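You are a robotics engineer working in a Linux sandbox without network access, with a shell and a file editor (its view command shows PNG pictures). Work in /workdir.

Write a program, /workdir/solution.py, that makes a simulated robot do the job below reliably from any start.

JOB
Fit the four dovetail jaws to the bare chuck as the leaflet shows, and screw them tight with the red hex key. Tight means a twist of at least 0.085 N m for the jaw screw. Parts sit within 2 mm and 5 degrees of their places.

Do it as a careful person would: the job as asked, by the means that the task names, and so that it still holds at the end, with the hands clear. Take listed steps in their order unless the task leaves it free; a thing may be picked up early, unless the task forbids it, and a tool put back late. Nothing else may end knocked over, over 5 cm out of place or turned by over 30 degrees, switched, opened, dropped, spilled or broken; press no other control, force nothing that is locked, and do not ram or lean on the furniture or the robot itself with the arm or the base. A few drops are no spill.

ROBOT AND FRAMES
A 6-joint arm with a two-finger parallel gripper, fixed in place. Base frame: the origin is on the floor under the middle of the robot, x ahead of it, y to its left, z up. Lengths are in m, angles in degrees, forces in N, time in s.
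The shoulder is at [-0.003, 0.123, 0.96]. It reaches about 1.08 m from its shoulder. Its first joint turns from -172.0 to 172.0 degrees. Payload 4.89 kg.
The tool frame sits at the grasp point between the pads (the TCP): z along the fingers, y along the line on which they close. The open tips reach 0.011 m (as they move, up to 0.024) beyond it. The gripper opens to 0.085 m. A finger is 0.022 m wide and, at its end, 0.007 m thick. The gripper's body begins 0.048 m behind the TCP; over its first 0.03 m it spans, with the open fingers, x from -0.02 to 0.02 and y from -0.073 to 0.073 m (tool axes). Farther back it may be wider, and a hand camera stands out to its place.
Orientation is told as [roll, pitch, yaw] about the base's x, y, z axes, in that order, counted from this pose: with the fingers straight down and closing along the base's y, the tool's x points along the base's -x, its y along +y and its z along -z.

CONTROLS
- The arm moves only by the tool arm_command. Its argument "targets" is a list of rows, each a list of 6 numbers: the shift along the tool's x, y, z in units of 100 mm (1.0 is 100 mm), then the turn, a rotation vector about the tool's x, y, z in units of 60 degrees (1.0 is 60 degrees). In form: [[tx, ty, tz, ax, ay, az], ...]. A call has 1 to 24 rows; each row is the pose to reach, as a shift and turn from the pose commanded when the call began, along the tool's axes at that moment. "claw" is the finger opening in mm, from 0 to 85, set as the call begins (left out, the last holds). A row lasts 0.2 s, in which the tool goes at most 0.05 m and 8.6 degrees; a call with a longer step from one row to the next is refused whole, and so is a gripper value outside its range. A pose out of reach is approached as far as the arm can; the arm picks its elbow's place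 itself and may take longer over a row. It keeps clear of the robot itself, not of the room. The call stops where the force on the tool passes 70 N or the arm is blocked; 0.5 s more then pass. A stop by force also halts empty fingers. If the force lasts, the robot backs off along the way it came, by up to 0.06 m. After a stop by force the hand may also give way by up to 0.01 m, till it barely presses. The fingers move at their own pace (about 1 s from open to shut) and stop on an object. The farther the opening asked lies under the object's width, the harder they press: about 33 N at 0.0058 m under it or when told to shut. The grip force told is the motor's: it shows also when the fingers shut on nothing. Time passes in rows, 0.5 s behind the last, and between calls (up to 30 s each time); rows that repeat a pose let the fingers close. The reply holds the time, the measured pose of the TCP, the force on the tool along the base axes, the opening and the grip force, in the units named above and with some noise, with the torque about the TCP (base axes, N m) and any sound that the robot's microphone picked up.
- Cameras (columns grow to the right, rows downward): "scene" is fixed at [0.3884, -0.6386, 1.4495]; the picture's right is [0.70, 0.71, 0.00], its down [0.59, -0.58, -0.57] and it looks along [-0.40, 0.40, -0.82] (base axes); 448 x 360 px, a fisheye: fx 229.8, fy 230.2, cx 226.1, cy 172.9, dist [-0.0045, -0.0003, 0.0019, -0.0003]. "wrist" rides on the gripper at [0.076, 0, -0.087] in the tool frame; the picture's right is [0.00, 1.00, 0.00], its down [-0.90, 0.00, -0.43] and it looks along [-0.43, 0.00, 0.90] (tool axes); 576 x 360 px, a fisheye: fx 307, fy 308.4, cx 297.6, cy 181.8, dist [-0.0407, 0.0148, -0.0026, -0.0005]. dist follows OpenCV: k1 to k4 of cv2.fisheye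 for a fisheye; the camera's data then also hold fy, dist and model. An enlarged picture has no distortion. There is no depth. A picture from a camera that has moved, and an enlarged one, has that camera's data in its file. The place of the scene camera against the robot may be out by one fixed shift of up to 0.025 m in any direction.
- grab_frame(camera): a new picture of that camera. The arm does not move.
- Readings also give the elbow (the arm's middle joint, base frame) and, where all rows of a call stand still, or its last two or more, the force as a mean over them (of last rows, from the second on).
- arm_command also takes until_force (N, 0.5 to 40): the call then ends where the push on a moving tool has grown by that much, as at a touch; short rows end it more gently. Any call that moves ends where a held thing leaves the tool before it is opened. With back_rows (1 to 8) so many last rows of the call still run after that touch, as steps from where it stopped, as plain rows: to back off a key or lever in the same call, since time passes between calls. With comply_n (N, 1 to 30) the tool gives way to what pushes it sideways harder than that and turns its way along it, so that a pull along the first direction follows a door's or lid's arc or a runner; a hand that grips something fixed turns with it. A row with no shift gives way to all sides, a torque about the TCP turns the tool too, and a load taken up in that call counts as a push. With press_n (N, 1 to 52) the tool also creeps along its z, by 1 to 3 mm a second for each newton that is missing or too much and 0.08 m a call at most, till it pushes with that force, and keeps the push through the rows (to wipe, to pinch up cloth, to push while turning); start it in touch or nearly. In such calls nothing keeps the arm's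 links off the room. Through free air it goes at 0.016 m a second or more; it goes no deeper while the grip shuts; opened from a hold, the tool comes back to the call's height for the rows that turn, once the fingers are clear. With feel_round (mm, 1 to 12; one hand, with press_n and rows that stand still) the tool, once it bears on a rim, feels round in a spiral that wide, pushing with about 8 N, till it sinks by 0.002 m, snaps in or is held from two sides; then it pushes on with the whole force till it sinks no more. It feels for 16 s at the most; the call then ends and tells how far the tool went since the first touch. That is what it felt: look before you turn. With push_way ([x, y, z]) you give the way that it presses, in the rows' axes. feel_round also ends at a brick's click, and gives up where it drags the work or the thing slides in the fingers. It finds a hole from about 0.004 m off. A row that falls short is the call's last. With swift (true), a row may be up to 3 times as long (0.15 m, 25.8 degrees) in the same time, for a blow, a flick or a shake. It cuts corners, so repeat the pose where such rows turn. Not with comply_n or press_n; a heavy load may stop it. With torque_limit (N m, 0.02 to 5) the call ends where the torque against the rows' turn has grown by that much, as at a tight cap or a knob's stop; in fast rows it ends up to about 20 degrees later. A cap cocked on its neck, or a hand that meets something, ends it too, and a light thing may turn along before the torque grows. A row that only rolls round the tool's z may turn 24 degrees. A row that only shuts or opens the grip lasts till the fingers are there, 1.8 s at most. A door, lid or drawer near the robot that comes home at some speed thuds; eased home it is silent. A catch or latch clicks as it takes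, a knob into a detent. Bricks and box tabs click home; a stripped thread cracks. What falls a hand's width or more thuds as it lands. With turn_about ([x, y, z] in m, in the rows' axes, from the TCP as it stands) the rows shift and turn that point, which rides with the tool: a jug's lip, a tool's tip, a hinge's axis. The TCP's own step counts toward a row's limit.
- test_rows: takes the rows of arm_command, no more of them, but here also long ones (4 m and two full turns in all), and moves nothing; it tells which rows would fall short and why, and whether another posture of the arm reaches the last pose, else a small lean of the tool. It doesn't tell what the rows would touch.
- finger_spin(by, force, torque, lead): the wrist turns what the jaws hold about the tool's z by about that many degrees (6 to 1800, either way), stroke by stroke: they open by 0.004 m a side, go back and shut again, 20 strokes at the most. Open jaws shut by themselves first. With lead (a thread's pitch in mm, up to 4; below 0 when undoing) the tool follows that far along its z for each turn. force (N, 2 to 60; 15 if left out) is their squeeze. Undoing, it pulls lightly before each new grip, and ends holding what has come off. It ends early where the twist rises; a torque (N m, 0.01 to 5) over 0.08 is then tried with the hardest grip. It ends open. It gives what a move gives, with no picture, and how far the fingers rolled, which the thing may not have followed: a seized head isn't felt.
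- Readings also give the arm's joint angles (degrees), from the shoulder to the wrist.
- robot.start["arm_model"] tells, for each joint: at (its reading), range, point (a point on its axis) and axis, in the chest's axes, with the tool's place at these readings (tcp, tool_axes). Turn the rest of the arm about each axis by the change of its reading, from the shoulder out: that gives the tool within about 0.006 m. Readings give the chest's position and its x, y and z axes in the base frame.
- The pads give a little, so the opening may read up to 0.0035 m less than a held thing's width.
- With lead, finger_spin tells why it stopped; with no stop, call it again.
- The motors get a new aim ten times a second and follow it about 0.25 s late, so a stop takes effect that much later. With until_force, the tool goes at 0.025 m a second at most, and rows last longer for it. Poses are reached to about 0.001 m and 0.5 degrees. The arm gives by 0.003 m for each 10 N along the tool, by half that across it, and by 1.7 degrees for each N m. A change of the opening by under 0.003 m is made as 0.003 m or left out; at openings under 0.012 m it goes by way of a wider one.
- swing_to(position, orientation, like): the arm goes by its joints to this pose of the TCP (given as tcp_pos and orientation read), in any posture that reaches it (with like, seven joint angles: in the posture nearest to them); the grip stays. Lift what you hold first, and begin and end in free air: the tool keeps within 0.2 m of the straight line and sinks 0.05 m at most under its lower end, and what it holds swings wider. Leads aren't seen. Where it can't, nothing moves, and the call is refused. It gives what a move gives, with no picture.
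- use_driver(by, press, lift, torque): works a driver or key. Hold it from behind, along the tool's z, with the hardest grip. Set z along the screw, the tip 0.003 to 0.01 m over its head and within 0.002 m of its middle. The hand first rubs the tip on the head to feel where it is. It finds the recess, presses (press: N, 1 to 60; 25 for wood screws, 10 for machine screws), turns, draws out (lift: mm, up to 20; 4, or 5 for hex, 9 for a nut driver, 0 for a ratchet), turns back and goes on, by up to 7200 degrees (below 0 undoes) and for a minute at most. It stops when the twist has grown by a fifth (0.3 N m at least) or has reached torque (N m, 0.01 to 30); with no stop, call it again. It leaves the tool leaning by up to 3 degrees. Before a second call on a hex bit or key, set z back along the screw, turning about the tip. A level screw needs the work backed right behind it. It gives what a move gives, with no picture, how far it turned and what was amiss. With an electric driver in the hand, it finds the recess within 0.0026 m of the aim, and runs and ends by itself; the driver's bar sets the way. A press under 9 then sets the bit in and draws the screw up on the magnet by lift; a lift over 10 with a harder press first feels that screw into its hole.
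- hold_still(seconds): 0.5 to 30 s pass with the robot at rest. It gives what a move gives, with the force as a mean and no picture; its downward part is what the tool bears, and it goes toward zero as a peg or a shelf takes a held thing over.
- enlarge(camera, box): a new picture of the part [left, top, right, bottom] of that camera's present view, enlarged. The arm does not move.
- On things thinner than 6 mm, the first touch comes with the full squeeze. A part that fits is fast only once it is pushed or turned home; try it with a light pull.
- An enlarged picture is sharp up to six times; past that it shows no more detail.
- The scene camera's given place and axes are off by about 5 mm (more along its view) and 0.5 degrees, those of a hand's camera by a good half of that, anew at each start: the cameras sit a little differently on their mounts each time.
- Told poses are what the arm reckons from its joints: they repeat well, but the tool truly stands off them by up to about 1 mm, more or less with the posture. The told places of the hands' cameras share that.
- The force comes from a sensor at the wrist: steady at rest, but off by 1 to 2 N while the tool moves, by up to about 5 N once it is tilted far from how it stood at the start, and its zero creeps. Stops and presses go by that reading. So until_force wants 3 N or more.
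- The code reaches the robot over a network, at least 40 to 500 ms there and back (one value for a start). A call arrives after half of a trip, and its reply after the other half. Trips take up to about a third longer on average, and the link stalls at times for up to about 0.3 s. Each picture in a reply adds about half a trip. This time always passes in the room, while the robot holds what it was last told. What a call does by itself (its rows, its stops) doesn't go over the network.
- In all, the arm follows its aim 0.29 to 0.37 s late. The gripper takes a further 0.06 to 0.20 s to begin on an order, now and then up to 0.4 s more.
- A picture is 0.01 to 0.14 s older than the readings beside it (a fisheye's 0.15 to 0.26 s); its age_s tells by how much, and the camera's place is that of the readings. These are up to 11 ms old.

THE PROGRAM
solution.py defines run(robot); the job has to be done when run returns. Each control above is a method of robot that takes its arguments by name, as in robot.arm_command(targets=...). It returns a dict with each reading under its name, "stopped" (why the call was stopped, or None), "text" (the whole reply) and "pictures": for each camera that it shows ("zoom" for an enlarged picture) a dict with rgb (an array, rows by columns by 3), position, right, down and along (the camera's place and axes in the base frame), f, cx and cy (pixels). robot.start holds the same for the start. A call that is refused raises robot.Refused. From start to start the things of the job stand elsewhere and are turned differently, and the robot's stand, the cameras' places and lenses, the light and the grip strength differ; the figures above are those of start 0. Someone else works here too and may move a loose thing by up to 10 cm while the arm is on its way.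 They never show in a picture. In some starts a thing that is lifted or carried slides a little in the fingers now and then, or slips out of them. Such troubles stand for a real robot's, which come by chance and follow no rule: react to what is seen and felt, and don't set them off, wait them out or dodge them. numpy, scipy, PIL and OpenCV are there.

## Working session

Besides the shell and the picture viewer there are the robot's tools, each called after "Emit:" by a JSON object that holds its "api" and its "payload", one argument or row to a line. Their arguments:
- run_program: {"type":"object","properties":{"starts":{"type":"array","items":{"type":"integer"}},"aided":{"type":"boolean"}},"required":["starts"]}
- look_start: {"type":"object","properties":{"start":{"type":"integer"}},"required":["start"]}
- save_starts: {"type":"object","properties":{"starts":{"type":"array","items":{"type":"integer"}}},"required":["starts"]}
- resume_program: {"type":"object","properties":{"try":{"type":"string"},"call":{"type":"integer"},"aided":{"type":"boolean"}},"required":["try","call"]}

Start 0 reads:
time: 0.0
tcp_pos: [0.4277, 0.3369, 1.0536]
orientation: [0.0, 0.0, -0.1]
wrist_force: [0.0, 0.0, 0.0]
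wrist_torque: [0.0, 0.0, 0.0]
grip_width: 0.0851
grasp_force: 0.1
joint angles: [26.9, -0.2, 0.0, 103.4, 103.2, 90.0, 27.0]
elbow: [0.0561, 0.006, 1.3851]
chest position: [0.0, -0.0001, 0.9601]
chest axes: [[1.0, -0.0004, 0.0], [0.0004, 1.0, 0.0], [0.0, 0.0, 1.0]]
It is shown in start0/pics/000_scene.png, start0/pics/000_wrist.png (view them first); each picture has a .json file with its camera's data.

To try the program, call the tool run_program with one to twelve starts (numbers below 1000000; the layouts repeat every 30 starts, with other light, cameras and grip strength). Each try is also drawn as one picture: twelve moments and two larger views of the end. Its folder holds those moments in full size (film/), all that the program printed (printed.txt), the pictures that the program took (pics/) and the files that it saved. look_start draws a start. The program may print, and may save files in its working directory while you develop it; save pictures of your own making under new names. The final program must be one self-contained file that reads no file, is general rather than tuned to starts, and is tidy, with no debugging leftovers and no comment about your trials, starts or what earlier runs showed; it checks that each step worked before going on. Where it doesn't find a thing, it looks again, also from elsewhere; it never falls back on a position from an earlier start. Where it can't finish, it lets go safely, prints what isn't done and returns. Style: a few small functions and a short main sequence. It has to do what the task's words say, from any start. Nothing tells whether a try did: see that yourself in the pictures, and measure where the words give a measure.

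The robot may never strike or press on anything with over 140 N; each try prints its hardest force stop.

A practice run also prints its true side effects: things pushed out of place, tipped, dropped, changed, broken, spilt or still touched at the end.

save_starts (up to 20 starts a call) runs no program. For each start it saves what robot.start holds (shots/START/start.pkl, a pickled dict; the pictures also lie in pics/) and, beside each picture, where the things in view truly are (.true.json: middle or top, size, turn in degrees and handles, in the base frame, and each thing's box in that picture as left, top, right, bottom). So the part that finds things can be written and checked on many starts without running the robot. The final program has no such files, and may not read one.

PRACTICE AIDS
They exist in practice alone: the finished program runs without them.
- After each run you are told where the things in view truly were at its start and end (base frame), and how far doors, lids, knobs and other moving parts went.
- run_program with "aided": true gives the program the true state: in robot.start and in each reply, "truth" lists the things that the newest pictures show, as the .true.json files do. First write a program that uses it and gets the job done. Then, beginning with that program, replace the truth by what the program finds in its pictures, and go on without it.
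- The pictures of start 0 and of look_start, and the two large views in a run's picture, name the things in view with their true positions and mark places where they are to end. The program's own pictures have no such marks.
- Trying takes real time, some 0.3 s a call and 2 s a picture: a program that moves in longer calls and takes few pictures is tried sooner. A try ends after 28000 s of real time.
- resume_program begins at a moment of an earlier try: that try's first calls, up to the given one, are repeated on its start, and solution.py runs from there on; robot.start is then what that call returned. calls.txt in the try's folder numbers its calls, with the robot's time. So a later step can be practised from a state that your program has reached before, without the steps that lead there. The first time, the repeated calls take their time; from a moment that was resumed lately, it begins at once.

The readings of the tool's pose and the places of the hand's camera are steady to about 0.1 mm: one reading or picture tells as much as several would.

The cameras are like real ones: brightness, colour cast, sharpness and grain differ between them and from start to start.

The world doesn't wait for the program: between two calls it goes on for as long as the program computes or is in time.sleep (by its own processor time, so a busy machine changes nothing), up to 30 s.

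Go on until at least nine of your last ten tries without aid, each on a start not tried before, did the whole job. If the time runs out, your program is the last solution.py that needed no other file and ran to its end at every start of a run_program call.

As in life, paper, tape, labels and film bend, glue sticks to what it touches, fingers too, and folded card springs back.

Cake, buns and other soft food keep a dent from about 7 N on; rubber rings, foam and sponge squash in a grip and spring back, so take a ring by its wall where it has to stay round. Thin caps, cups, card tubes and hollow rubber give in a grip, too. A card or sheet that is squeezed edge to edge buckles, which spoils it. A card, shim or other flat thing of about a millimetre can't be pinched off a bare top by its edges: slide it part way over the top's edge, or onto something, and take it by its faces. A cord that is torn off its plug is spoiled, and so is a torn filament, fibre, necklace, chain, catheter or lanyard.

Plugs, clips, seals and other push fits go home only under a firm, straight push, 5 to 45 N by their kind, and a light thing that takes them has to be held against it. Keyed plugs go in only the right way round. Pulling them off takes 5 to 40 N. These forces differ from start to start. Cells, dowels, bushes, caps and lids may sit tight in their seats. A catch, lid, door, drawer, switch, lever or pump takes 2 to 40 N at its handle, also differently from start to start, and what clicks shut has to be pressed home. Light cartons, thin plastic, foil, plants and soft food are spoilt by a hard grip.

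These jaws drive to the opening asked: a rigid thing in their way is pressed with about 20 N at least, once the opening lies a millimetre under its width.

```bash
cd /workdir && ls -laR . | head -50 && cat start0/pics/*.json; nproc; free -g; python3 -c "import cv2, scipy, numpy; print(cv2.__version__, scipy.__version__, numpy.__version__)"
```

```text
.:
total 16
drwxr-xr-x  4 agent agent 4096 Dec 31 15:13 .
drwxr-xr-x 22 root  root  4096 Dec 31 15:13 ..
drwxr-xr-x  2 agent agent 4096 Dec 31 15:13 pics
drwxr-xr-x  3 agent agent 4096 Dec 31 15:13 start0

./pics:
total 8
drwxr-xr-x 2 agent agent 4096 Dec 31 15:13 .
drwxr-xr-x 4 agent agent 4096 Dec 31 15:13 ..

./start0:
total 12
drwxr-xr-x 3 agent agent 4096 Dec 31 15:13 .
drwxr-xr-x 4 agent agent 4096 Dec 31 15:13 ..
drwxr-xr-x 2 agent agent 4096 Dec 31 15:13 pics

./start0/pics:
total 504
drwxr-xr-x 2 agent agent   4096 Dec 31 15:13 .
drwxr-xr-x 3 agent agent   4096 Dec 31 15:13 ..
-rw-r--r-- 1 agent agent    274 Jan  1  1970 000_scene.json
-rw-r--r-- 1 agent agent 211945 Jan  1  1970 000_scene.png
-rw-r--r-- 1 agent agent    274 Jan  1  1970 000_wrist.json
-rw-r--r-- 1 agent agent 283216 Jan  1  1970 000_wrist.png
{"position": [0.3884, -0.6386, 1.4495], "right": [0.7027, 0.7115, 0.0], "down": [0.5857, -0.5784, -0.5678], "along": [-0.404, 0.399, -0.8232], "f": 229.8, "cx": 226.1, "cy": 172.9, "fy": 230.2, "dist": [-0.0045, -0.0003, 0.0019, -0.0003], "model": "fisheye", "age_s": 0.198}{"position": [0.3523, 0.3374, 1.1411], "right": [0.001, 1.0, -0.0002], "down": [0.9027, -0.0009, 0.4301], "along": [0.4301, -0.0007, -0.9027], "f": 307.0, "cx": 297.6, "cy": 181.8, "fy": 308.4, "dist": [-0.0407, 0.0148, -0.0026, -0.0005], "model": "fisheye", "age_s": 0.213}2
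               total        used        free      shared  buff/cache   available
Mem:               3           0           3           0           0           3
Swap:              0           0           0
4.12.0 1.16.1 2.3.5
```

View /workdir/start0/pics/000_scene.png

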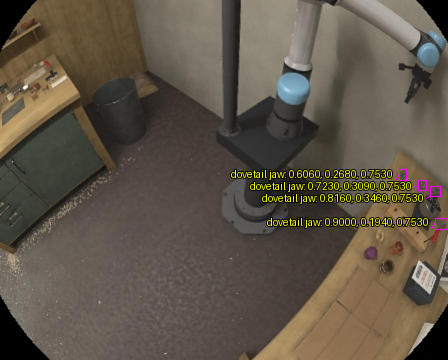

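View /workdir/start0/pics/000_wrist.png

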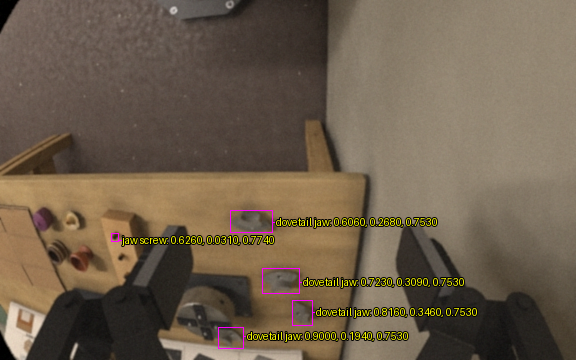

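Emit:
{"api": "save_starts", "payload": {
  "starts": [0,1,2,3,4,5,6,7,8,9,10,11,12,13,14,15,16,17,18,19]
}}

```text
shots/0: start.pkl, pics/000_scene.true.json, pics/000_wrist.true.json
shots/1: start.pkl, pics/000_scene.true.json, pics/000_wrist.true.json
shots/2: start.pkl, pics/000_scene.true.json, pics/000_wrist.true.json
shots/3: start.pkl, pics/000_scene.true.json, pics/000_wrist.true.json
shots/4: start.pkl, pics/000_scene.true.json, pics/000_wrist.true.json
shots/5: start.pkl, pics/000_scene.true.json, pics/000_wrist.true.json
shots/6: start.pkl, pics/000_scene.true.json, pics/000_wrist.true.json
shots/7: start.pkl, pics/000_scene.true.json, pics/000_wrist.true.json
shots/8: start.pkl, pics/000_scene.true.json, pics/000_wrist.true.json
shots/9: start.pkl, pics/000_scene.true.json, pics/000_wrist.true.json
shots/10: start.pkl, pics/000_scene.true.json, pics/000_wrist.true.json
shots/11: start.pkl, pics/000_scene.true.json, pics/000_wrist.true.json
shots/12: start.pkl, pics/000_scene.true.json, pics/000_wrist.true.json
shots/13: start.pkl, pics/000_scene.true.json, pics/000_wrist.true.json
shots/14: start.pkl, pics/000_scene.true.json, pics/000_wrist.true.json
shots/15: start.pkl, pics/000_scene.true.json, pics/000_wrist.true.json
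shots/16: start.pkl, pics/000_scene.true.json, pics/000_wrist.true.json
shots/17: start.pkl, pics/000_scene.true.json, pics/000_wrist.true.json
shots/18: start.pkl, pics/000_scene.true.json, pics/000_wrist.true.json
shots/19: start.pkl, pics/000_scene.true.json, pics/000_wrist.true.json
```

Emit:
{"api": "look_start", "payload": {
  "start": 1
}}

```text
time: 0.0
tcp_pos: [0.4017, 0.2317, 1.0148]
orientation: [-0.1, 0.1, 0.0]
wrist_force: [0.0, 0.0, 0.0]
wrist_torque: [0.0, 0.0, 0.0]
grip_width: 0.0851
grasp_force: 0.0
joint angles: [15.2, -11.1, 0.0, 118.9, 107.7, 90.1, 15.3]
elbow: [-0.0212, -0.0149, 1.3769]
chest position: [0.0001, 0.0001, 0.9599]
chest axes: [[1.0, 0.0, 0.0], [0.0, 1.0, 0.0], [0.0, 0.0, 1.0]]
pictures: runs/002_start1/pics/000_scene.png, runs/002_start1/pics/000_wrist.png
```

```bash
cd /workdir && ls -R shots/0 runs; cat shots/0/pics/*.true.json; echo; python3 -c "
import pickle
d=pickle.load(open('shots/0/start.pkl','rb'))
for k,v in d.items():
    if k=='pictures':
        for c,p in v.items(): print(c,{a:(b if a!='rgb' else b.shape) for a,b in p.items()})
    else: print(k,':',v)
"
```

```text
runs:
002_start1

runs/002_start1:
pics

runs/002_start1/pics:
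000_scene.json
000_scene.png
000_wrist.json
000_wrist.png

shots/0:
pics
start.pkl

shots/0/pics:
000_scene.json
000_scene.png
000_scene.true.json
000_wrist.json
000_wrist.png
000_wrist.true.json
{"time_s": 0.0, "things": [{"name": "dovetail jaw", "centre": [0.9, 0.194, 0.753], "size": [0.035, 0.064, 0.027], "yaw": 128.0, "tilt": 0, "foot_top_z": [0.74, 0.767], "box": [435, 218, 447, 229]}, {"name": "dovetail jaw", "centre": [0.606, 0.268, 0.753], "size": [0.035, 0.064, 0.027], "yaw": -4.0, "tilt": 0, "foot_top_z": [0.74, 0.767], "box": [399, 169, 406, 180]}, {"name": "dovetail jaw", "centre": [0.816, 0.346, 0.753], "size": [0.035, 0.064, 0.027], "yaw": -83.0, "tilt": 0, "foot_top_z": [0.74, 0.767], "box": [430, 186, 440, 196]}, {"name": "dovetail jaw", "centre": [0.723, 0.309, 0.753], "size": [0.035, 0.064, 0.027], "yaw": -171.0, "tilt": 0, "foot_top_z": [0.74, 0.767], "box": [418, 180, 426, 190]}, {"name": "jaw screw", "centre": [0.626, 0.031, 0.774], "size": [0.01, 0.01, 0.018], "yaw": 174.0, "tilt": 0, "foot_top_z": [0.765, 0.783]}]}{"time_s": 0.0, "things": [{"name": "dovetail jaw", "centre": [0.9, 0.194, 0.753], "size": [0.035, 0.064, 0.027], "yaw": 128.0, "tilt": 0, "foot_top_z": [0.74, 0.767], "box": [218, 327, 243, 348]}, {"name": "dovetail jaw", "centre": [0.606, 0.268, 0.753], "size": [0.035, 0.064, 0.027], "yaw": -4.0, "tilt": 0, "foot_top_z": [0.74, 0.767], "box": [230, 210, 272, 232]}, {"name": "dovetail jaw", "centre": [0.816, 0.346, 0.753], "size": [0.035, 0.064, 0.027], "yaw": -83.0, "tilt": 0, "foot_top_z": [0.74, 0.767], "box": [292, 300, 312, 325]}, {"name": "dovetail jaw", "centre": [0.723, 0.309, 0.753], "size": [0.035, 0.064, 0.027], "yaw": -171.0, "tilt": 0, "foot_top_z": [0.74, 0.767], "box": [262, 268, 299, 293]}, {"name": "jaw screw", "centre":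 [0.626, 0.031, 0.774], "size": [0.01, 0.01, 0.018], "yaw": 174.0, "tilt": 0, "foot_top_z": [0.765, 0.783], "box": [111, 233, 118, 241]}]}
stopped : None
text : time: 0.0
tcp_pos: [0.4277, 0.3369, 1.0536]
orientation: [0.0, 0.0, -0.1]
wrist_force: [0.0, 0.0, 0.0]
wrist_torque: [0.0, 0.0, 0.0]
grip_width: 0.0851
grasp_force: 0.1
joint angles: [26.9, -0.2, 0.0, 103.4, 103.2, 90.0, 27.0]
elbow: [0.0561, 0.006, 1.3851]
chest position: [0.0, -0.0001, 0.9601]
chest axes: [[1.0, -0.0004, 0.0], [0.0004, 1.0, 0.0], [0.0, 0.0, 1.0]]
time : 0.0
tcp_pos : [0.4277, 0.3369, 1.0536]
orientation : [0.0, 0.0, -0.1]
wrist_force : [0.0, 0.0, 0.0]
wrist_torque : [0.0, 0.0, 0.0]
grip_width : 0.0851
grasp_force : 0.1
joint angles : [26.9, -0.2, 0.0, 103.4, 103.2, 90.0, 27.0]
elbow : [0.0561, 0.006, 1.3851]
chest position : [0.0, -0.0001, 0.9601]
chest axes : [[1.0, -0.0004, 0.0], [0.0004, 1.0, 0.0], [0.0, 0.0, 1.0]]
scene {'position': array([ 0.3884, -0.6386,  1.4495]), 'right': array([0.7027, 0.7115, 0.    ]), 'down': array([ 0.5857, -0.5784, -0.5678]), 'along': array([-0.404 ,  0.399 , -0.8232]), 'f': 229.8, 'cx': 226.1, 'cy': 172.9, 'fy': 230.2, 'dist': array([-0.0045, -0.0003,  0.0019, -0.0003]), 'model': 'fisheye', 'age_s': 0.198, 'rgb': (360, 448, 3)}
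wrist {'position': array([0.3523, 0.3374, 1.1411]), 'right': array([ 1.e-03,  1.e+00, -2.e-04]), 'down': array([ 9.027e-01, -9.000e-04,  4.301e-01]), 'along': array([ 4.301e-01, -7.000e-04, -9.027e-01]), 'f': 307.0, 'cx': 297.6, 'cy': 181.8, 'fy': 308.4, 'dist': array([-0.0407,  0.0148, -0.0026, -0.0005]), 'model': 'fisheye', 'age_s': 0.213, 'rgb': (360, 576, 3)}
arm_model : {'at': [26.93, -0.17, 0.0, 103.35, 103.18, 89.98, 26.98], 'range': [[-170.0, 170.0], [-95.0, 112.0], [0.0, 0.0], [2.0, 164.0], [-66.0, 273.0], [-170.0, 170.0], [-175.0, 175.0]], 'point': [[0.06, 0.0, 0.0], [-0.0025, 0.123, 0.0], [-0.0025, 0.123, 0.0], [0.0557, 0.0057, 0.425], [0.396, 0.1785, 0.3356], [0.3385, 0.2918, 0.3356], [0.4276, 0.3371, 0.2355]], 'axis': [[0.0, 0.0, 1.0], [-0.4529, 0.8916, 0.0], [0.0, 0.0, 0.0], [-0.4529, 0.8916, 0.0], [0.4529, -0.8916, 0.0], [-0.8916, -0.4529, 0.0002], [-0.0003, 0.0002, -1.0]], 'slides': [False, False, False, False, False, False, False], 'tcp': [0.4276, 0.3371, 0.0935], 'tool_axes': [[-1.0, 0.0009, 0.0003], [0.0009, 1.0, 0.0002], [-0.0003, 0.0002, -1.0]]}
```

View /workdir/runs/002_start1/pics/000_wrist.png

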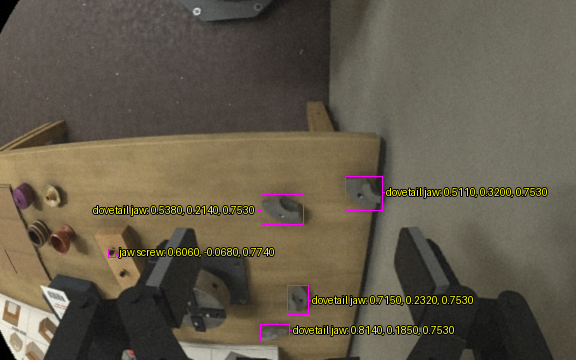

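View /workdir/runs/002_start1/pics/000_scene.png

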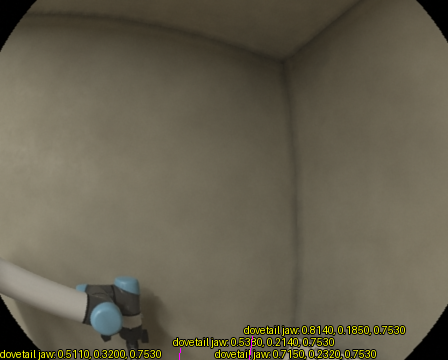

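```bash
cd /workdir && mkdir -p my && python3 -c "
import pickle, json, numpy as np, cv2
ims=[];sc=[]
for s in range(20):
    d=pickle.load(open(f'shots/{s}/start.pkl','rb'))
    w=d['pictures']['wrist']
    ims.append(w['rgb'][:,:,::-1]); sc.append(cv2.resize(d['pictures']['scene']['rgb'][:,:,::-1],(336,270)))
    t=json.load(open(f'shots/{s}/pics/000_wrist.true.json'))['things']
    print(s,d['tcp_pos'],d['orientation'],w['rgb'].shape,w['f'],w['cx'],w['cy'],w.get('dist'),np.round(w['position']-d['tcp_pos'],4),w['along'],d['joint angles'])
    for x in t: print('     ',x['name'],x['centre'],x['yaw'],x['size'])
for k in range(2):
    cv2.imwrite(f'my/mont{k}.png',np.vstack([np.hstack([cv2.resize(i,(576,360)) for i in ims[k*9+r*3:k*9+r*3+3]]) for r in range(3)]))
cv2.imwrite('my/monts.png',np.vstack([np.hstack(sc[r*5:r*5+5]) for r in range(4)]))
"
```

```text
0 [0.4277, 0.3369, 1.0536] [0.0, 0.0, -0.1] (360, 576, 3) 307.0 297.6 181.8 [-0.0407  0.0148 -0.0026 -0.0005] [-0.0754  0.0005  0.0875] [ 4.301e-01 -7.000e-04 -9.027e-01] [26.9, -0.2, 0.0, 103.4, 103.2, 90.0, 27.0]
      dovetail jaw [0.9, 0.194, 0.753] 128.0 [0.035, 0.064, 0.027]
      dovetail jaw [0.606, 0.268, 0.753] -4.0 [0.035, 0.064, 0.027]
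      dovetail jaw [0.816, 0.346, 0.753] -83.0 [0.035, 0.064, 0.027]
      dovetail jaw [0.723, 0.309, 0.753] -171.0 [0.035, 0.064, 0.027]
      jaw screw [0.626, 0.031, 0.774] 174.0 [0.01, 0.01, 0.018]
1 [0.4017, 0.2317, 1.0148] [-0.1, 0.1, 0.0] (360, 576, 3) 307.0 297.6 181.8 [-0.0407  0.0148 -0.0026 -0.0005] [-0.0748 -0.0003  0.0881] [ 0.4273 -0.0027 -0.9041] [15.2, -11.1, 0.0, 118.9, 107.7, 90.1, 15.3]
      dovetail jaw [0.715, 0.232, 0.753] 86.0 [0.035, 0.064, 0.027]
      dovetail jaw [0.511, 0.32, 0.753] -45.0 [0.035, 0.064, 0.027]
      dovetail jaw [0.538, 0.214, 0.753] -28.0 [0.035, 0.064, 0.027]
      dovetail jaw [0.814, 0.185, 0.753] 30.0 [0.035, 0.064, 0.027]
      jaw screw [0.606, -0.068, 0.774] -174.0 [0.01, 0.01, 0.018]
2 [0.299, 0.2473, 1.035] [0.0, 0.0, 0.0] (360, 576, 3) 307.0 297.6 181.8 [-0.0407  0.0148 -0.0026 -0.0005] [-0.0758 -0.0001  0.0875] [ 4.307e-01 -7.000e-04 -9.025e-01] [23.1, -23.3, 0.0, 124.1, 100.8, 90.0, 23.1]
      dovetail jaw [0.666, 0.163, 0.753] -158.0 [0.035, 0.064, 0.027]
      dovetail jaw [0.652, 0.065, 0.753] 178.0 [0.035, 0.064, 0.027]
      dovetail jaw [0.902, 0.047, 0.753] 119.0 [0.035, 0.064, 0.027]
      dovetail jaw [0.768, 0.211, 0.753] -140.0 [0.035, 0.064, 0.027]
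      jaw screw [0.605, -0.095, 0.774] 175.0 [0.01, 0.01, 0.018]
      jaw screw [0.651, -0.099, 0.774] 175.0 [0.01, 0.01, 0.018]
      jaw screw [0.697, -0.103, 0.774] 175.0 [0.01, 0.01, 0.018]
      jaw screw [0.743, -0.107, 0.774] 175.0 [0.01, 0.01, 0.018]
3 [0.5629, -0.2433, 1.0913] [0.1, 0.0, 0.1] (360, 576, 3) 307.0 297.6 181.8 [-0.0407  0.0148 -0.0026 -0.0005] [-0.076  -0.0009  0.0878] [ 0.4314  0.0031 -0.9022] [-39.7, 7.2, 0.0, 89.8, 97.0, 89.9, -39.8]
      dovetail jaw [0.685, -0.046, 0.753] 101.0 [0.035, 0.064, 0.027]
      dovetail jaw [0.658, 0.232, 0.753] -116.0 [0.035, 0.064, 0.027]
      dovetail jaw [0.992, 0.078, 0.753] 14.0 [0.035, 0.064, 0.027]
      dovetail jaw [0.815, 0.234, 0.753] -141.0 [0.035, 0.064, 0.027]
      purpleheart ring box [0.67, -0.285, 0.76] -90.0 [0.046, 0.046, 0.041]
      miniature volcano bowl [0.67, -0.2, 0.751] -70.0 [0.055, 0.041, 0.021]
      cherry egg cup [0.755, -0.2, 0.76] -90.0 [0.045, 0.044, 0.04]
      walnut napkin ring [0.755, -0.285, 0.756] -90.0 [0.048, 0.048, 0.032]Traceback (most recent call last):
  File "<string>", line 10, in <module>
    for x in t: print('     ',x['name'],x['centre'],x['yaw'],x['size'])
                                                    ~^^^^^^^
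KeyError: 'yaw'
```

View /workdir/my/mont0.png

```text
The path /workdir/my/mont0.png does not exist. Please provide a valid path.
```

View /workdir/my/monts.png

```text
The path /workdir/my/monts.png does not exist. Please provide a valid path.
```

```bash
cd /workdir && python3 -c "
import pickle, json, numpy as np, cv2
ims=[];sc=[]
for s in range(20):
    d=pickle.load(open(f'shots/{s}/start.pkl','rb'))
    w=d['pictures']['wrist']
    ims.append(w['rgb'][:,:,::-1]); sc.append(cv2.resize(d['pictures']['scene']['rgb'][:,:,::-1],(336,270)))
    t=json.load(open(f'shots/{s}/pics/000_wrist.true.json'))['things']
    print(s,d['tcp_pos'],w['rgb'].shape,w['f'],np.round(w['position']-d['tcp_pos'],4),d['joint angles'])
    print('    ',[(x['name'][-5:],x.get('centre'),x.get('yaw')) for x in t if 'jaw' in x['name']])
    o=[x for x in t if 'jaw' not in x['name'] and 'yaw' not in x]
    if o: print('   ',o)
for k in range(2):
    cv2.imwrite(f'my/mont{k}.png',np.vstack([np.hstack([cv2.resize(i,(576,360)) for i in ims[k*9+r*3:k*9+r*3+3]]) for r in range(3)]))
cv2.imwrite('my/monts.png',np.vstack([np.hstack(sc[r*5:r*5+5]) for r in range(4)]))
"
```

```text
0 [0.4277, 0.3369, 1.0536] (360, 576, 3) 307.0 [-0.0754  0.0005  0.0875] [26.9, -0.2, 0.0, 103.4, 103.2, 90.0, 27.0]
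     [('l jaw', [0.9, 0.194, 0.753], 128.0), ('l jaw', [0.606, 0.268, 0.753], -4.0), ('l jaw', [0.816, 0.346, 0.753], -83.0), ('l jaw', [0.723, 0.309, 0.753], -171.0), ('screw', [0.626, 0.031, 0.774], 174.0)]
1 [0.4017, 0.2317, 1.0148] (360, 576, 3) 307.0 [-0.0748 -0.0003  0.0881] [15.2, -11.1, 0.0, 118.9, 107.7, 90.1, 15.3]
     [('l jaw', [0.715, 0.232, 0.753], 86.0), ('l jaw', [0.511, 0.32, 0.753], -45.0), ('l jaw', [0.538, 0.214, 0.753], -28.0), ('l jaw', [0.814, 0.185, 0.753], 30.0), ('screw', [0.606, -0.068, 0.774], -174.0)]
2 [0.299, 0.2473, 1.035] (360, 576, 3) 307.0 [-0.0758 -0.0001  0.0875] [23.1, -23.3, 0.0, 124.1, 100.8, 90.0, 23.1]
     [('l jaw', [0.666, 0.163, 0.753], -158.0), ('l jaw', [0.652, 0.065, 0.753], 178.0), ('l jaw', [0.902, 0.047, 0.753], 119.0), ('l jaw', [0.768, 0.211, 0.753], -140.0), ('screw', [0.605, -0.095, 0.774], 175.0), ('screw', [0.651, -0.099, 0.774], 175.0), ('screw', [0.697, -0.103, 0.774], 175.0), ('screw', [0.743, -0.107, 0.774], 175.0)]
3 [0.5629, -0.2433, 1.0913] (360, 576, 3) 307.0 [-0.076  -0.0009  0.0878] [-39.7, 7.2, 0.0, 89.8, 97.0, 89.9, -39.8]
     [('l jaw', [0.685, -0.046, 0.753], 101.0), ('l jaw', [0.658, 0.232, 0.753], -116.0), ('l jaw', [0.992, 0.078, 0.753], 14.0), ('l jaw', [0.815, 0.234, 0.753], -141.0)]
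    [{'name': 'postal carton left bottom flap', 'centre': [0.695, -0.42, 0.748], 'handles': [[0.665, -0.444, 0.749]], 'moves': 'turns', 'axis': [0.0, -1.0, 0.03], 'pivot': [0.733, -0.42, 0.748], 'now': 0.0, 'shut_open': [90.0, 0.0], 'box': [142, 162, 230, 207]}, {'name': 'postal carton front bottom flap', 'centre': [0.691, -0.45, 0.742], 'handles': [[0.661, -0.416, 0.742]], 'moves': 'turns', 'axis': [0.0, 1.0, 0.0], 'pivot': [0.729, -0.45, 0.742], 'now': 0.0, 'shut_open': [90.0, 0.0], 'box': [115, 159, 230, 203]}, {'name': 'postal carton left wall', 'centre': [0.78, -0.42, 0.748], 'moves': 'turns', 'axis': [-1.0, 0.0, 0.0], 'pivot': [0.78, -0.495, 0.749], 'now': 2.0, 'shut_open': [90.0, 0.0], 'box': [150, 203, 239, 254]}]
4 [0.6196, 0.1223, 1.0291] (360, 576, 3) 307.0 [-0.077  -0.0002  0.088 ] [-1.1, 10.9, 0.0, 94.8, 105.6, 90.3, -1.0]
     [('l jaw', [0.77, 0.228, 0.753], 154.0), ('l jaw', [0.898, 0.093, 0.753], -26.0), ('l jaw', [0.658, 0.094, 0.753], -5.0), ('l jaw', [0.583, 0.242, 0.753], -11.0), ('screw', [0.597, -0.08, 0.774], -171.0), ('screw', [0.643, -0.073, 0.774], -171.0), ('screw', [0.688, -0.066, 0.774], -171.0), ('screw', [0.734, -0.059, 0.774], -171.0)]
5 [0.5549, 0.2376, 1.0504] (360, 576, 3) 307.0 [-0.0749  0.0004  0.088 ] [11.6, 6.9, 0.0, 96.2, 103.0, 90.0, 11.6]
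     [('l jaw', [0.779, 0.361, 0.753], -119.0), ('l jaw', [0.587, 0.317, 0.753], 15.0), ('l jaw', [0.626, 0.086, 0.753], -131.0), ('l jaw', [0.87, 0.363, 0.753], -2.0)]
6 [0.4201, 0.4135, 1.0339] (360, 576, 3) 307.0 [-0.0757  0.0004  0.0873] [34.8, 7.3, 0.0, 98.3, 105.6, 90.0, 34.8]
     [('l jaw', [0.921, 0.209, 0.753], 95.0), ('l jaw', [0.651, 0.257, 0.753], -35.0), ('l jaw', [0.674, 0.404, 0.753], -64.0), ('l jaw', [0.762, 0.431, 0.753], 135.0), ('screw', [0.629, 0.07, 0.774], 172.0), ('screw', [0.675, 0.064, 0.774], 172.0), ('screw', [0.72, 0.058, 0.774], 172.0)]
7 [0.3016, 0.3207, 1.0598] (360, 576, 3) 307.0 [-0.0771  0.0004  0.0876] [33.5, -14.6, 0.0, 114.8, 100.2, 90.0, 33.5]
     [('l jaw', [0.436, 0.554, 0.753], -94.0), ('l jaw', [0.592, 0.773, 0.753], 15.0), ('l jaw', [0.31, 0.602, 0.753], 57.0), ('l jaw', [0.48, 0.904, 0.753], -124.0)]
8 [0.5438, 0.1264, 1.1066] (360, 576, 3) 307.0 [-0.0755  0.0007  0.0878] [-0.9, -1.1, 0.0, 96.4, 95.3, 90.0, -0.9]
     [('l jaw', [0.883, 0.236, 0.753], 9.0), ('l jaw', [0.892, 0.054, 0.753], 162.0), ('l jaw', [0.576, 0.19, 0.753], 175.0), ('l jaw', [0.73, 0.32, 0.753], 119.0)]
9 [0.6038, 0.0614, 1.1204] (360, 576, 3) 307.0 [-0.0766 -0.0006  0.0877] [-7.7, 5.3, 0.0, 87.7, 93.0, 90.0, -7.7]
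     [('l jaw', [0.547, 0.18, 0.753], -125.0), ('l jaw', [0.569, 0.321, 0.753], -157.0), ('l jaw', [0.636, 0.229, 0.753], 143.0), ('l jaw', [0.787, 0.396, 0.753], -162.0)]
10 [0.6074, -0.1932, 1.0323] (360, 576, 3) 307.0 [-0.0761 -0.0006  0.0878] [-32.8, 11.6, 0.0, 93.4, 105.1, 90.0, -32.8]
     [('l jaw', [0.914, 0.015, 0.753], -49.0), ('l jaw', [0.617, -0.068, 0.753], -47.0), ('l jaw', [0.651, 0.123, 0.753], -52.0), ('l jaw', [0.897, 0.106, 0.753], -115.0), ('screw', [0.742, -0.157, 0.774], -155.0), ('screw', [0.867, -0.099, 0.774], -155.0)]
    [{'name': 'postal carton left bottom flap', 'centre': [0.645, -0.47, 0.748], 'handles': [[0.615, -0.494, 0.749]], 'moves': 'turns', 'axis': [0.0, -1.0, 0.03], 'pivot': [0.683, -0.47, 0.748], 'now': 0.0, 'shut_open': [90.0, 0.0], 'box': [67, 113, 157, 170]}, {'name': 'postal carton left wall', 'centre': [0.73, -0.47, 0.748], 'moves': 'turns', 'axis': [-1.0, 0.0, 0.0], 'pivot': [0.73, -0.545, 0.749], 'now': 2.0, 'shut_open': [90.0, 0.0], 'box': [79, 165, 168, 225]}]
11 [0.5569, 0.1096, 1.0776] (360, 576, 3) 307.0 [-0.0762  0.0007  0.0879] [-2.9, 0.6, 0.0, 99.1, 99.7, 90.0, -2.8]
     [('l jaw', [0.625, 0.235, 0.753], 3.0), ('l jaw', [0.657, 0.039, 0.753], -21.0), ('l jaw', [0.902, 0.124, 0.753], 125.0), ('l jaw', [0.742, 0.223, 0.753], 147.0)]
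12 [0.5073, -0.2239, 1.0891] (360, 576, 3) 307.0 [-0.0754 -0.0002  0.0876] [-42.1, -0.9, 0.0, 98.8, 98.0, 90.0, -42.1]
     [('l jaw', [0.568, 0.048, 0.753], -11.0), ('l jaw', [0.819, 0.179, 0.753], 12.0), ('l jaw', [0.638, 0.28, 0.753], 53.0), ('l jaw', [0.54, 0.144, 0.753], -19.0), ('screw', [0.551, -0.051, 0.774], 175.0)]
    [{'name': 'postal carton left bottom flap', 'centre': [0.545, -0.37, 0.748], 'handles': [[0.515, -0.394, 0.749]], 'moves': 'turns', 'axis': [0.0, -1.0, 0.03], 'pivot': [0.583, -0.37, 0.748], 'now': 0.0, 'shut_open': [90.0, 0.0], 'box': [149, 97, 247, 152]}, {'name': 'postal carton left wall', 'centre': [0.63, -0.37, 0.748], 'moves': 'turns', 'axis': [-1.0, 0.0, 0.0], 'pivot': [0.63, -0.445, 0.749], 'now': 2.0, 'shut_open': [90.0, 0.0], 'box': [157, 148, 253, 205]}, {'name': 'postal carton front bottom flap', 'centre': [0.541, -0.4, 0.742], 'handles': [[0.511, -0.366, 0.742]], 'moves': 'turns', 'axis': [0.0, 1.0, 0.0], 'pivot': [0.579, -0.4, 0.742], 'now': 0.0, 'shut_open': [90.0, 0.0], 'box': [121, 93, 249, 149]}]
13 [0.2781, 0.3692, 1.0594] (360, 576, 3) 307.0 [-0.0756  0.      0.0875] [41.3, -10.4, 0.0, 111.6, 101.1, 90.0, 41.2]
     [('l jaw', [0.7, 0.309, 0.753], -158.0), ('l jaw', [0.606, 0.389, 0.753], -128.0), ('l jaw', [0.881, 0.266, 0.753], 162.0), ('l jaw', [0.607, 0.167, 0.753], 16.0)]
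14 [0.3984, -0.1735, 1.0489] (360, 576, 3) 307.0 [-0.0771 -0.0005  0.0878] [-47.7, -17.7, 0.0, 118.6, 100.9, 90.1, -47.7]
     [('l jaw', [0.735, 0.223, 0.753], -9.0), ('l jaw', [0.587, 0.302, 0.753], -148.0), ('l jaw', [0.679, 0.334, 0.753], -145.0), ('l jaw', [0.761, 0.098, 0.753], -45.0), ('screw', [0.481, -0.046, 0.774], -166.0), ('screw', [0.526, -0.035, 0.774], -166.0)]
    [{'name': 'postal carton left bottom flap', 'centre': [0.495, -0.37, 0.748], 'handles': [[0.465, -0.394, 0.749]], 'moves': 'turns', 'axis': [0.0, -1.0, 0.03], 'pivot': [0.533, -0.37, 0.748], 'now': 0.0, 'shut_open': [90.0, 0.0], 'box': [116, 150, 210, 202]}, {'name': 'postal carton front bottom flap', 'centre': [0.491, -0.4, 0.742], 'handles': [[0.461, -0.366, 0.742]], 'moves': 'turns', 'axis': [0.0, 1.0, 0.0], 'pivot': [0.529, -0.4, 0.742], 'now': 0.0, 'shut_open': [90.0, 0.0], 'box': [91, 146, 210, 196]}, {'name': 'postal carton left wall', 'centre': [0.58, -0.37, 0.748], 'moves': 'turns', 'axis': [-1.0, 0.0, 0.0], 'pivot': [0.58, -0.445, 0.749], 'now': 2.0, 'shut_open': [90.0, 0.0], 'box': [126, 196, 220, 252]}]
15 [0.4313, -0.0399, 1.0379] (360, 576, 3) 307.0 [-0.0757  0.0008  0.0874] [-27.1, -18.5, 0.0, 120.8, 102.4, 90.1, -27.1]
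     [('l jaw', [0.574, 0.302, 0.753], 71.0), ('l jaw', [0.763, 0.253, 0.753], 81.0), ('l jaw', [0.752, -0.009, 0.753], 174.0), ('l jaw', [0.522, -0.017, 0.753], 55.0), ('screw', [0.556, -0.121, 0.774], -176.0)]
16 [0.6351, -0.0009, 1.0679] (360, 576, 3) 307.0 [-0.0768 -0.0002  0.0877] [-13.5, 9.9, 0.0, 90.1, 100.1, 90.0, -13.6]
     [('l jaw', [0.391, 0.391, 0.753], 98.0), ('l jaw', [0.414, 0.477, 0.753], -135.0), ('l jaw', [0.321, 0.566, 0.753], -80.0), ('l jaw', [0.39, 0.696, 0.753], 65.0), ('screw', [0.506, 0.323, 0.774], -140.0), ('screw', [0.541, 0.353, 0.774], -140.0), ('screw', [0.576, 0.382, 0.774], -140.0), ('screw', [0.612, 0.412, 0.774], -140.0)]
    [{'name': 'postal carton left bottom flap', 'centre': [0.753, 0.089, 0.748], 'handles': [[0.749, 0.051, 0.749]], 'moves': 'turns', 'axis': [0.71, -0.71, 0.03], 'pivot': [0.78, 0.116, 0.748], 'now': 0.0, 'shut_open': [90.0, 0.0], 'box': [306, 131, 406, 228]}, {'name': 'postal carton front bottom flap', 'centre': [0.772, 0.064, 0.742], 'handles': [[0.726, 0.067, 0.742]], 'moves': 'turns', 'axis': [-0.71, 0.71, 0.0], 'pivot': [0.799, 0.091, 0.742], 'now': 0.0, 'shut_open': [90.0, 0.0], 'box': [277, 130, 377, 227]}, {'name': 'postal carton left wall', 'centre': [0.813, 0.149, 0.748], 'moves': 'turns', 'axis': [-0.71, -0.71, 0.0], 'pivot': [0.866, 0.096, 0.749], 'now': 2.0, 'shut_open': [90.0, 0.0], 'box': [337, 165, 440, 261]}, {'name': 'postal carton back bottom flap', 'centre': [0.878, -0.042, 0.751], 'handles': [[0.881, -0.087, 0.751]], 'moves': 'turns', 'axis': [0.71, -0.71, 0.0], 'pivot': [0.905, -0.015, 0.751], 'now': 0.0, 'shut_open': [90.0, 0.0], 'box': [217, 199, 334, 291]}]
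17 [0.5438, 0.1365, 1.0295] (360, 576, 3) 307.0 [-0.0755  0.      0.0877] [0.3, 1.2, 0.0, 105.6, 106.8, 90.0, 0.3]
     [('l jaw', [0.804, 0.27, 0.753], -50.0), ('l jaw', [0.906, 0.218, 0.753], 51.0), ('l jaw', [0.604, 0.156, 0.753], -47.0), ('l jaw', [0.931, 0.088, 0.753], 53.0)]
18 [0.3955, 0.2849, 1.04] (360, 576, 3) 307.0 [-0.0759 -0.0008  0.0876] [22.6, -8.1, 0.0, 112.7, 104.6, 89.9, 22.6]
     [('l jaw', [0.817, 0.191, 0.753], -171.0), ('l jaw', [0.578, 0.154, 0.753], -42.0), ('l jaw', [0.598, 0.409, 0.753], 114.0), ('l jaw', [0.719, 0.367, 0.753], -111.0)]
19 [0.5604, -0.0118, 1.0653] (360, 576, 3) 307.0 [-0.0752  0.0004  0.0879] [-16.9, -0.2, 0.0, 101.6, 101.3, 90.0, -16.8]
     [('l jaw', [0.541, 0.127, 0.753], 75.0), ('l jaw', [0.735, 0.215, 0.753], -67.0), ('l jaw', [0.522, 0.233, 0.753], -140.0), ('l jaw', [0.539, 0.319, 0.753], 89.0), ('screw', [0.567, -0.041, 0.774], 167.0), ('screw', [0.612, -0.051, 0.774], 167.0)]
```

View /workdir/my/mont0.png

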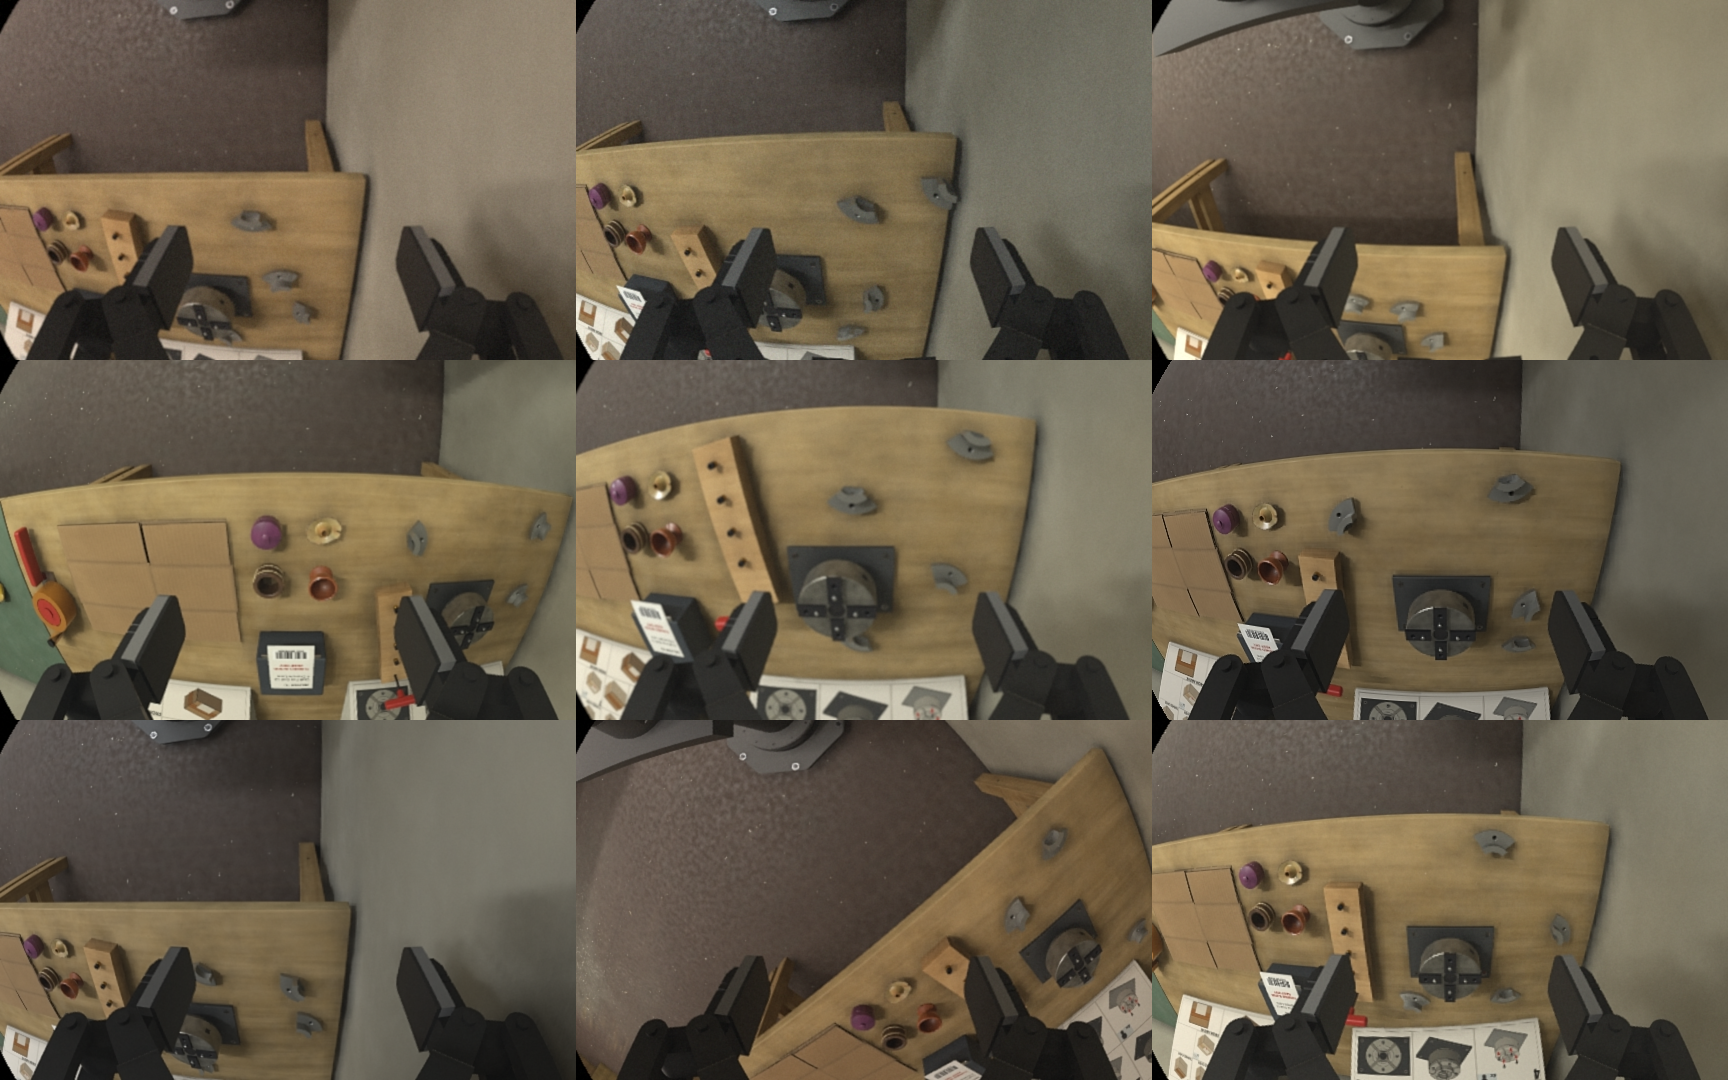

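View /workdir/my/monts.png

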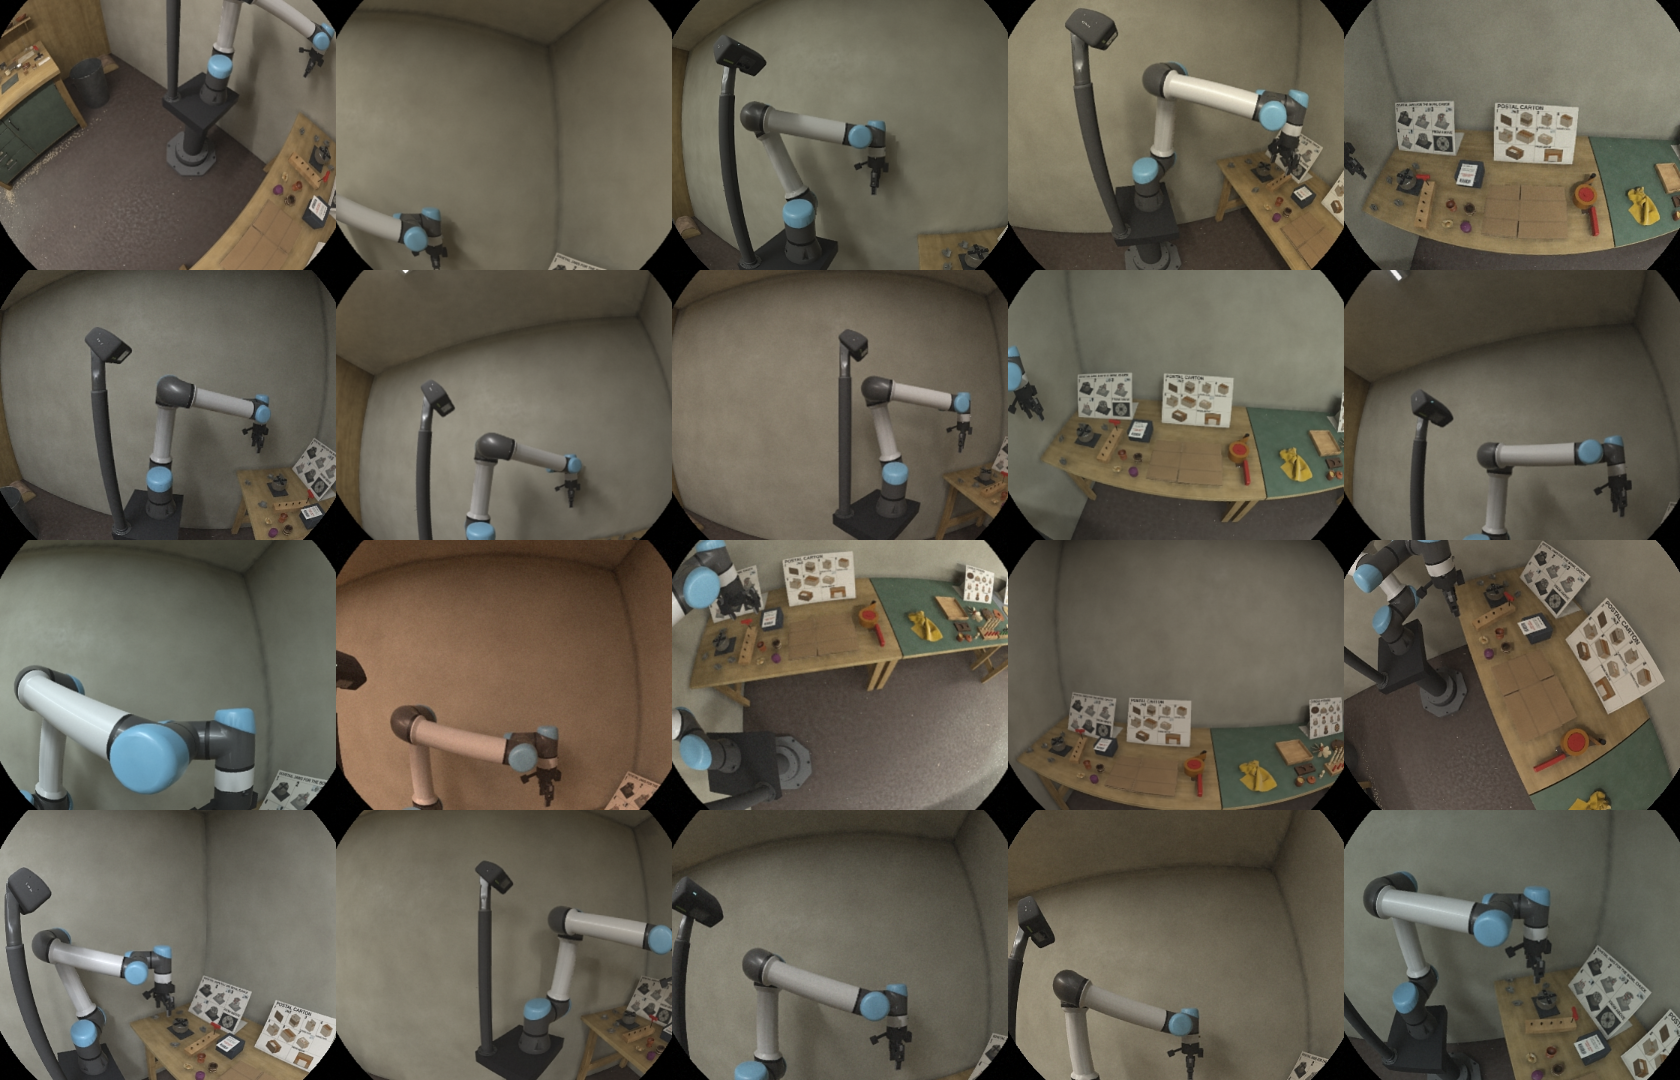

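```bash
cd /workdir && cat > my/lib0.py <<'EOF'
import numpy as np, cv2, pickle
from scipy.spatial.transform import Rotation as Rot
R0 = np.diag([-1.0, 1.0, -1.0])
def rpy(r=0,p=0,y=0): return Rot.from_euler('xyz',[r,p,y],degrees=True).as_matrix() @ R0
class Arm:
    def __init__(s, robot):
        s.r=robot; s.take(robot.start); s.sync(); s.n=0
    def take(s, rep):
        s.last=rep
        s.p=np.array(rep['tcp_pos']); s.R=rpy(*rep['orientation']); return rep
    def sync(s): s.cp=s.p.copy(); s.cR=s.R.copy()
    def rows(s,p,R,step=0.04,ang=7.5):
        d=s.cR.T@(np.array(p)-s.cp); w=Rot.from_matrix(s.cR.T@R).as_rotvec(degrees=True)
        n=int(max(1,np.ceil(np.linalg.norm(d)/step),np.ceil(np.linalg.norm(w)/ang)))
        return [list(d*10*k/n)+list(w/60*k/n) for k in range(1,n+1)]
    def go(s,p,R=None,step=0.04,ang=7.5,hold=0,**kw):
        R=s.cR if R is None else R
        while True:
            rows=s.rows(p,R,step,ang)
            more=len(rows)>24
            rows=rows[:24]
            if not more: rows=(rows+[rows[-1]]*hold)[:24]
            rep=s.take(s.r.arm_command(targets=[[float(v) for v in r] for r in rows],**kw))
            e=np.array(rows[-1]); s.cp=s.cp+s.cR@e[:3]/10; s.cR=s.cR@Rot.from_rotvec(e[3:]*60,degrees=True).as_matrix()
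            if rep['stopped']:
                print('STOP',rep['stopped']); s.sync(); return rep
            if not more: return rep
    def show(s,tag=''):
        r=s.last
        print(tag,'t',r['time'],'p',r['tcp_pos'],'o',r['orientation'],'err',np.round((s.p-s.cp)*1000,1),'F',r['wrist_force'],'T',r['wrist_torque'],'w',r['grip_width'],'g',r['grasp_force'],'j',r['joint angles'])
EOF
cat my/lib0.py > solution.py; cat >> solution.py <<'EOF'
def run(robot):
    a=Arm(robot)
    print(robot.start.get('truth'))
    rep=a.go([0.65,0.13,1.05],rpy(0,0,0),claw=85); a.show(); print(rep['text']); print(rep.keys(), rep.get('pictures',{}).keys()); print(rep.get('truth'))
    rep=a.go([0.80,0.2,1.0],rpy(0,-50,0)); a.show(); print(rep.get('truth'))
    r=robot.grab_frame(camera='wrist'); print(r['text'])
    r=robot.enlarge(camera='wrist',box=[150,30,450,330]); print(r['text']); print({k:v for k,v in r['pictures']['zoom'].items() if k!='rgb'}, r['pictures']['zoom']['rgb'].shape)
    rep=a.go([0.80,0.1,1.0],rpy(0,0,0)); a.show(); print(rep.get('truth'))
    rep=a.go([0.85,0.05,1.0],rpy(0,0,0)); a.show(); print(rep.get('truth'))
EOF
```

```text
(no output)
```

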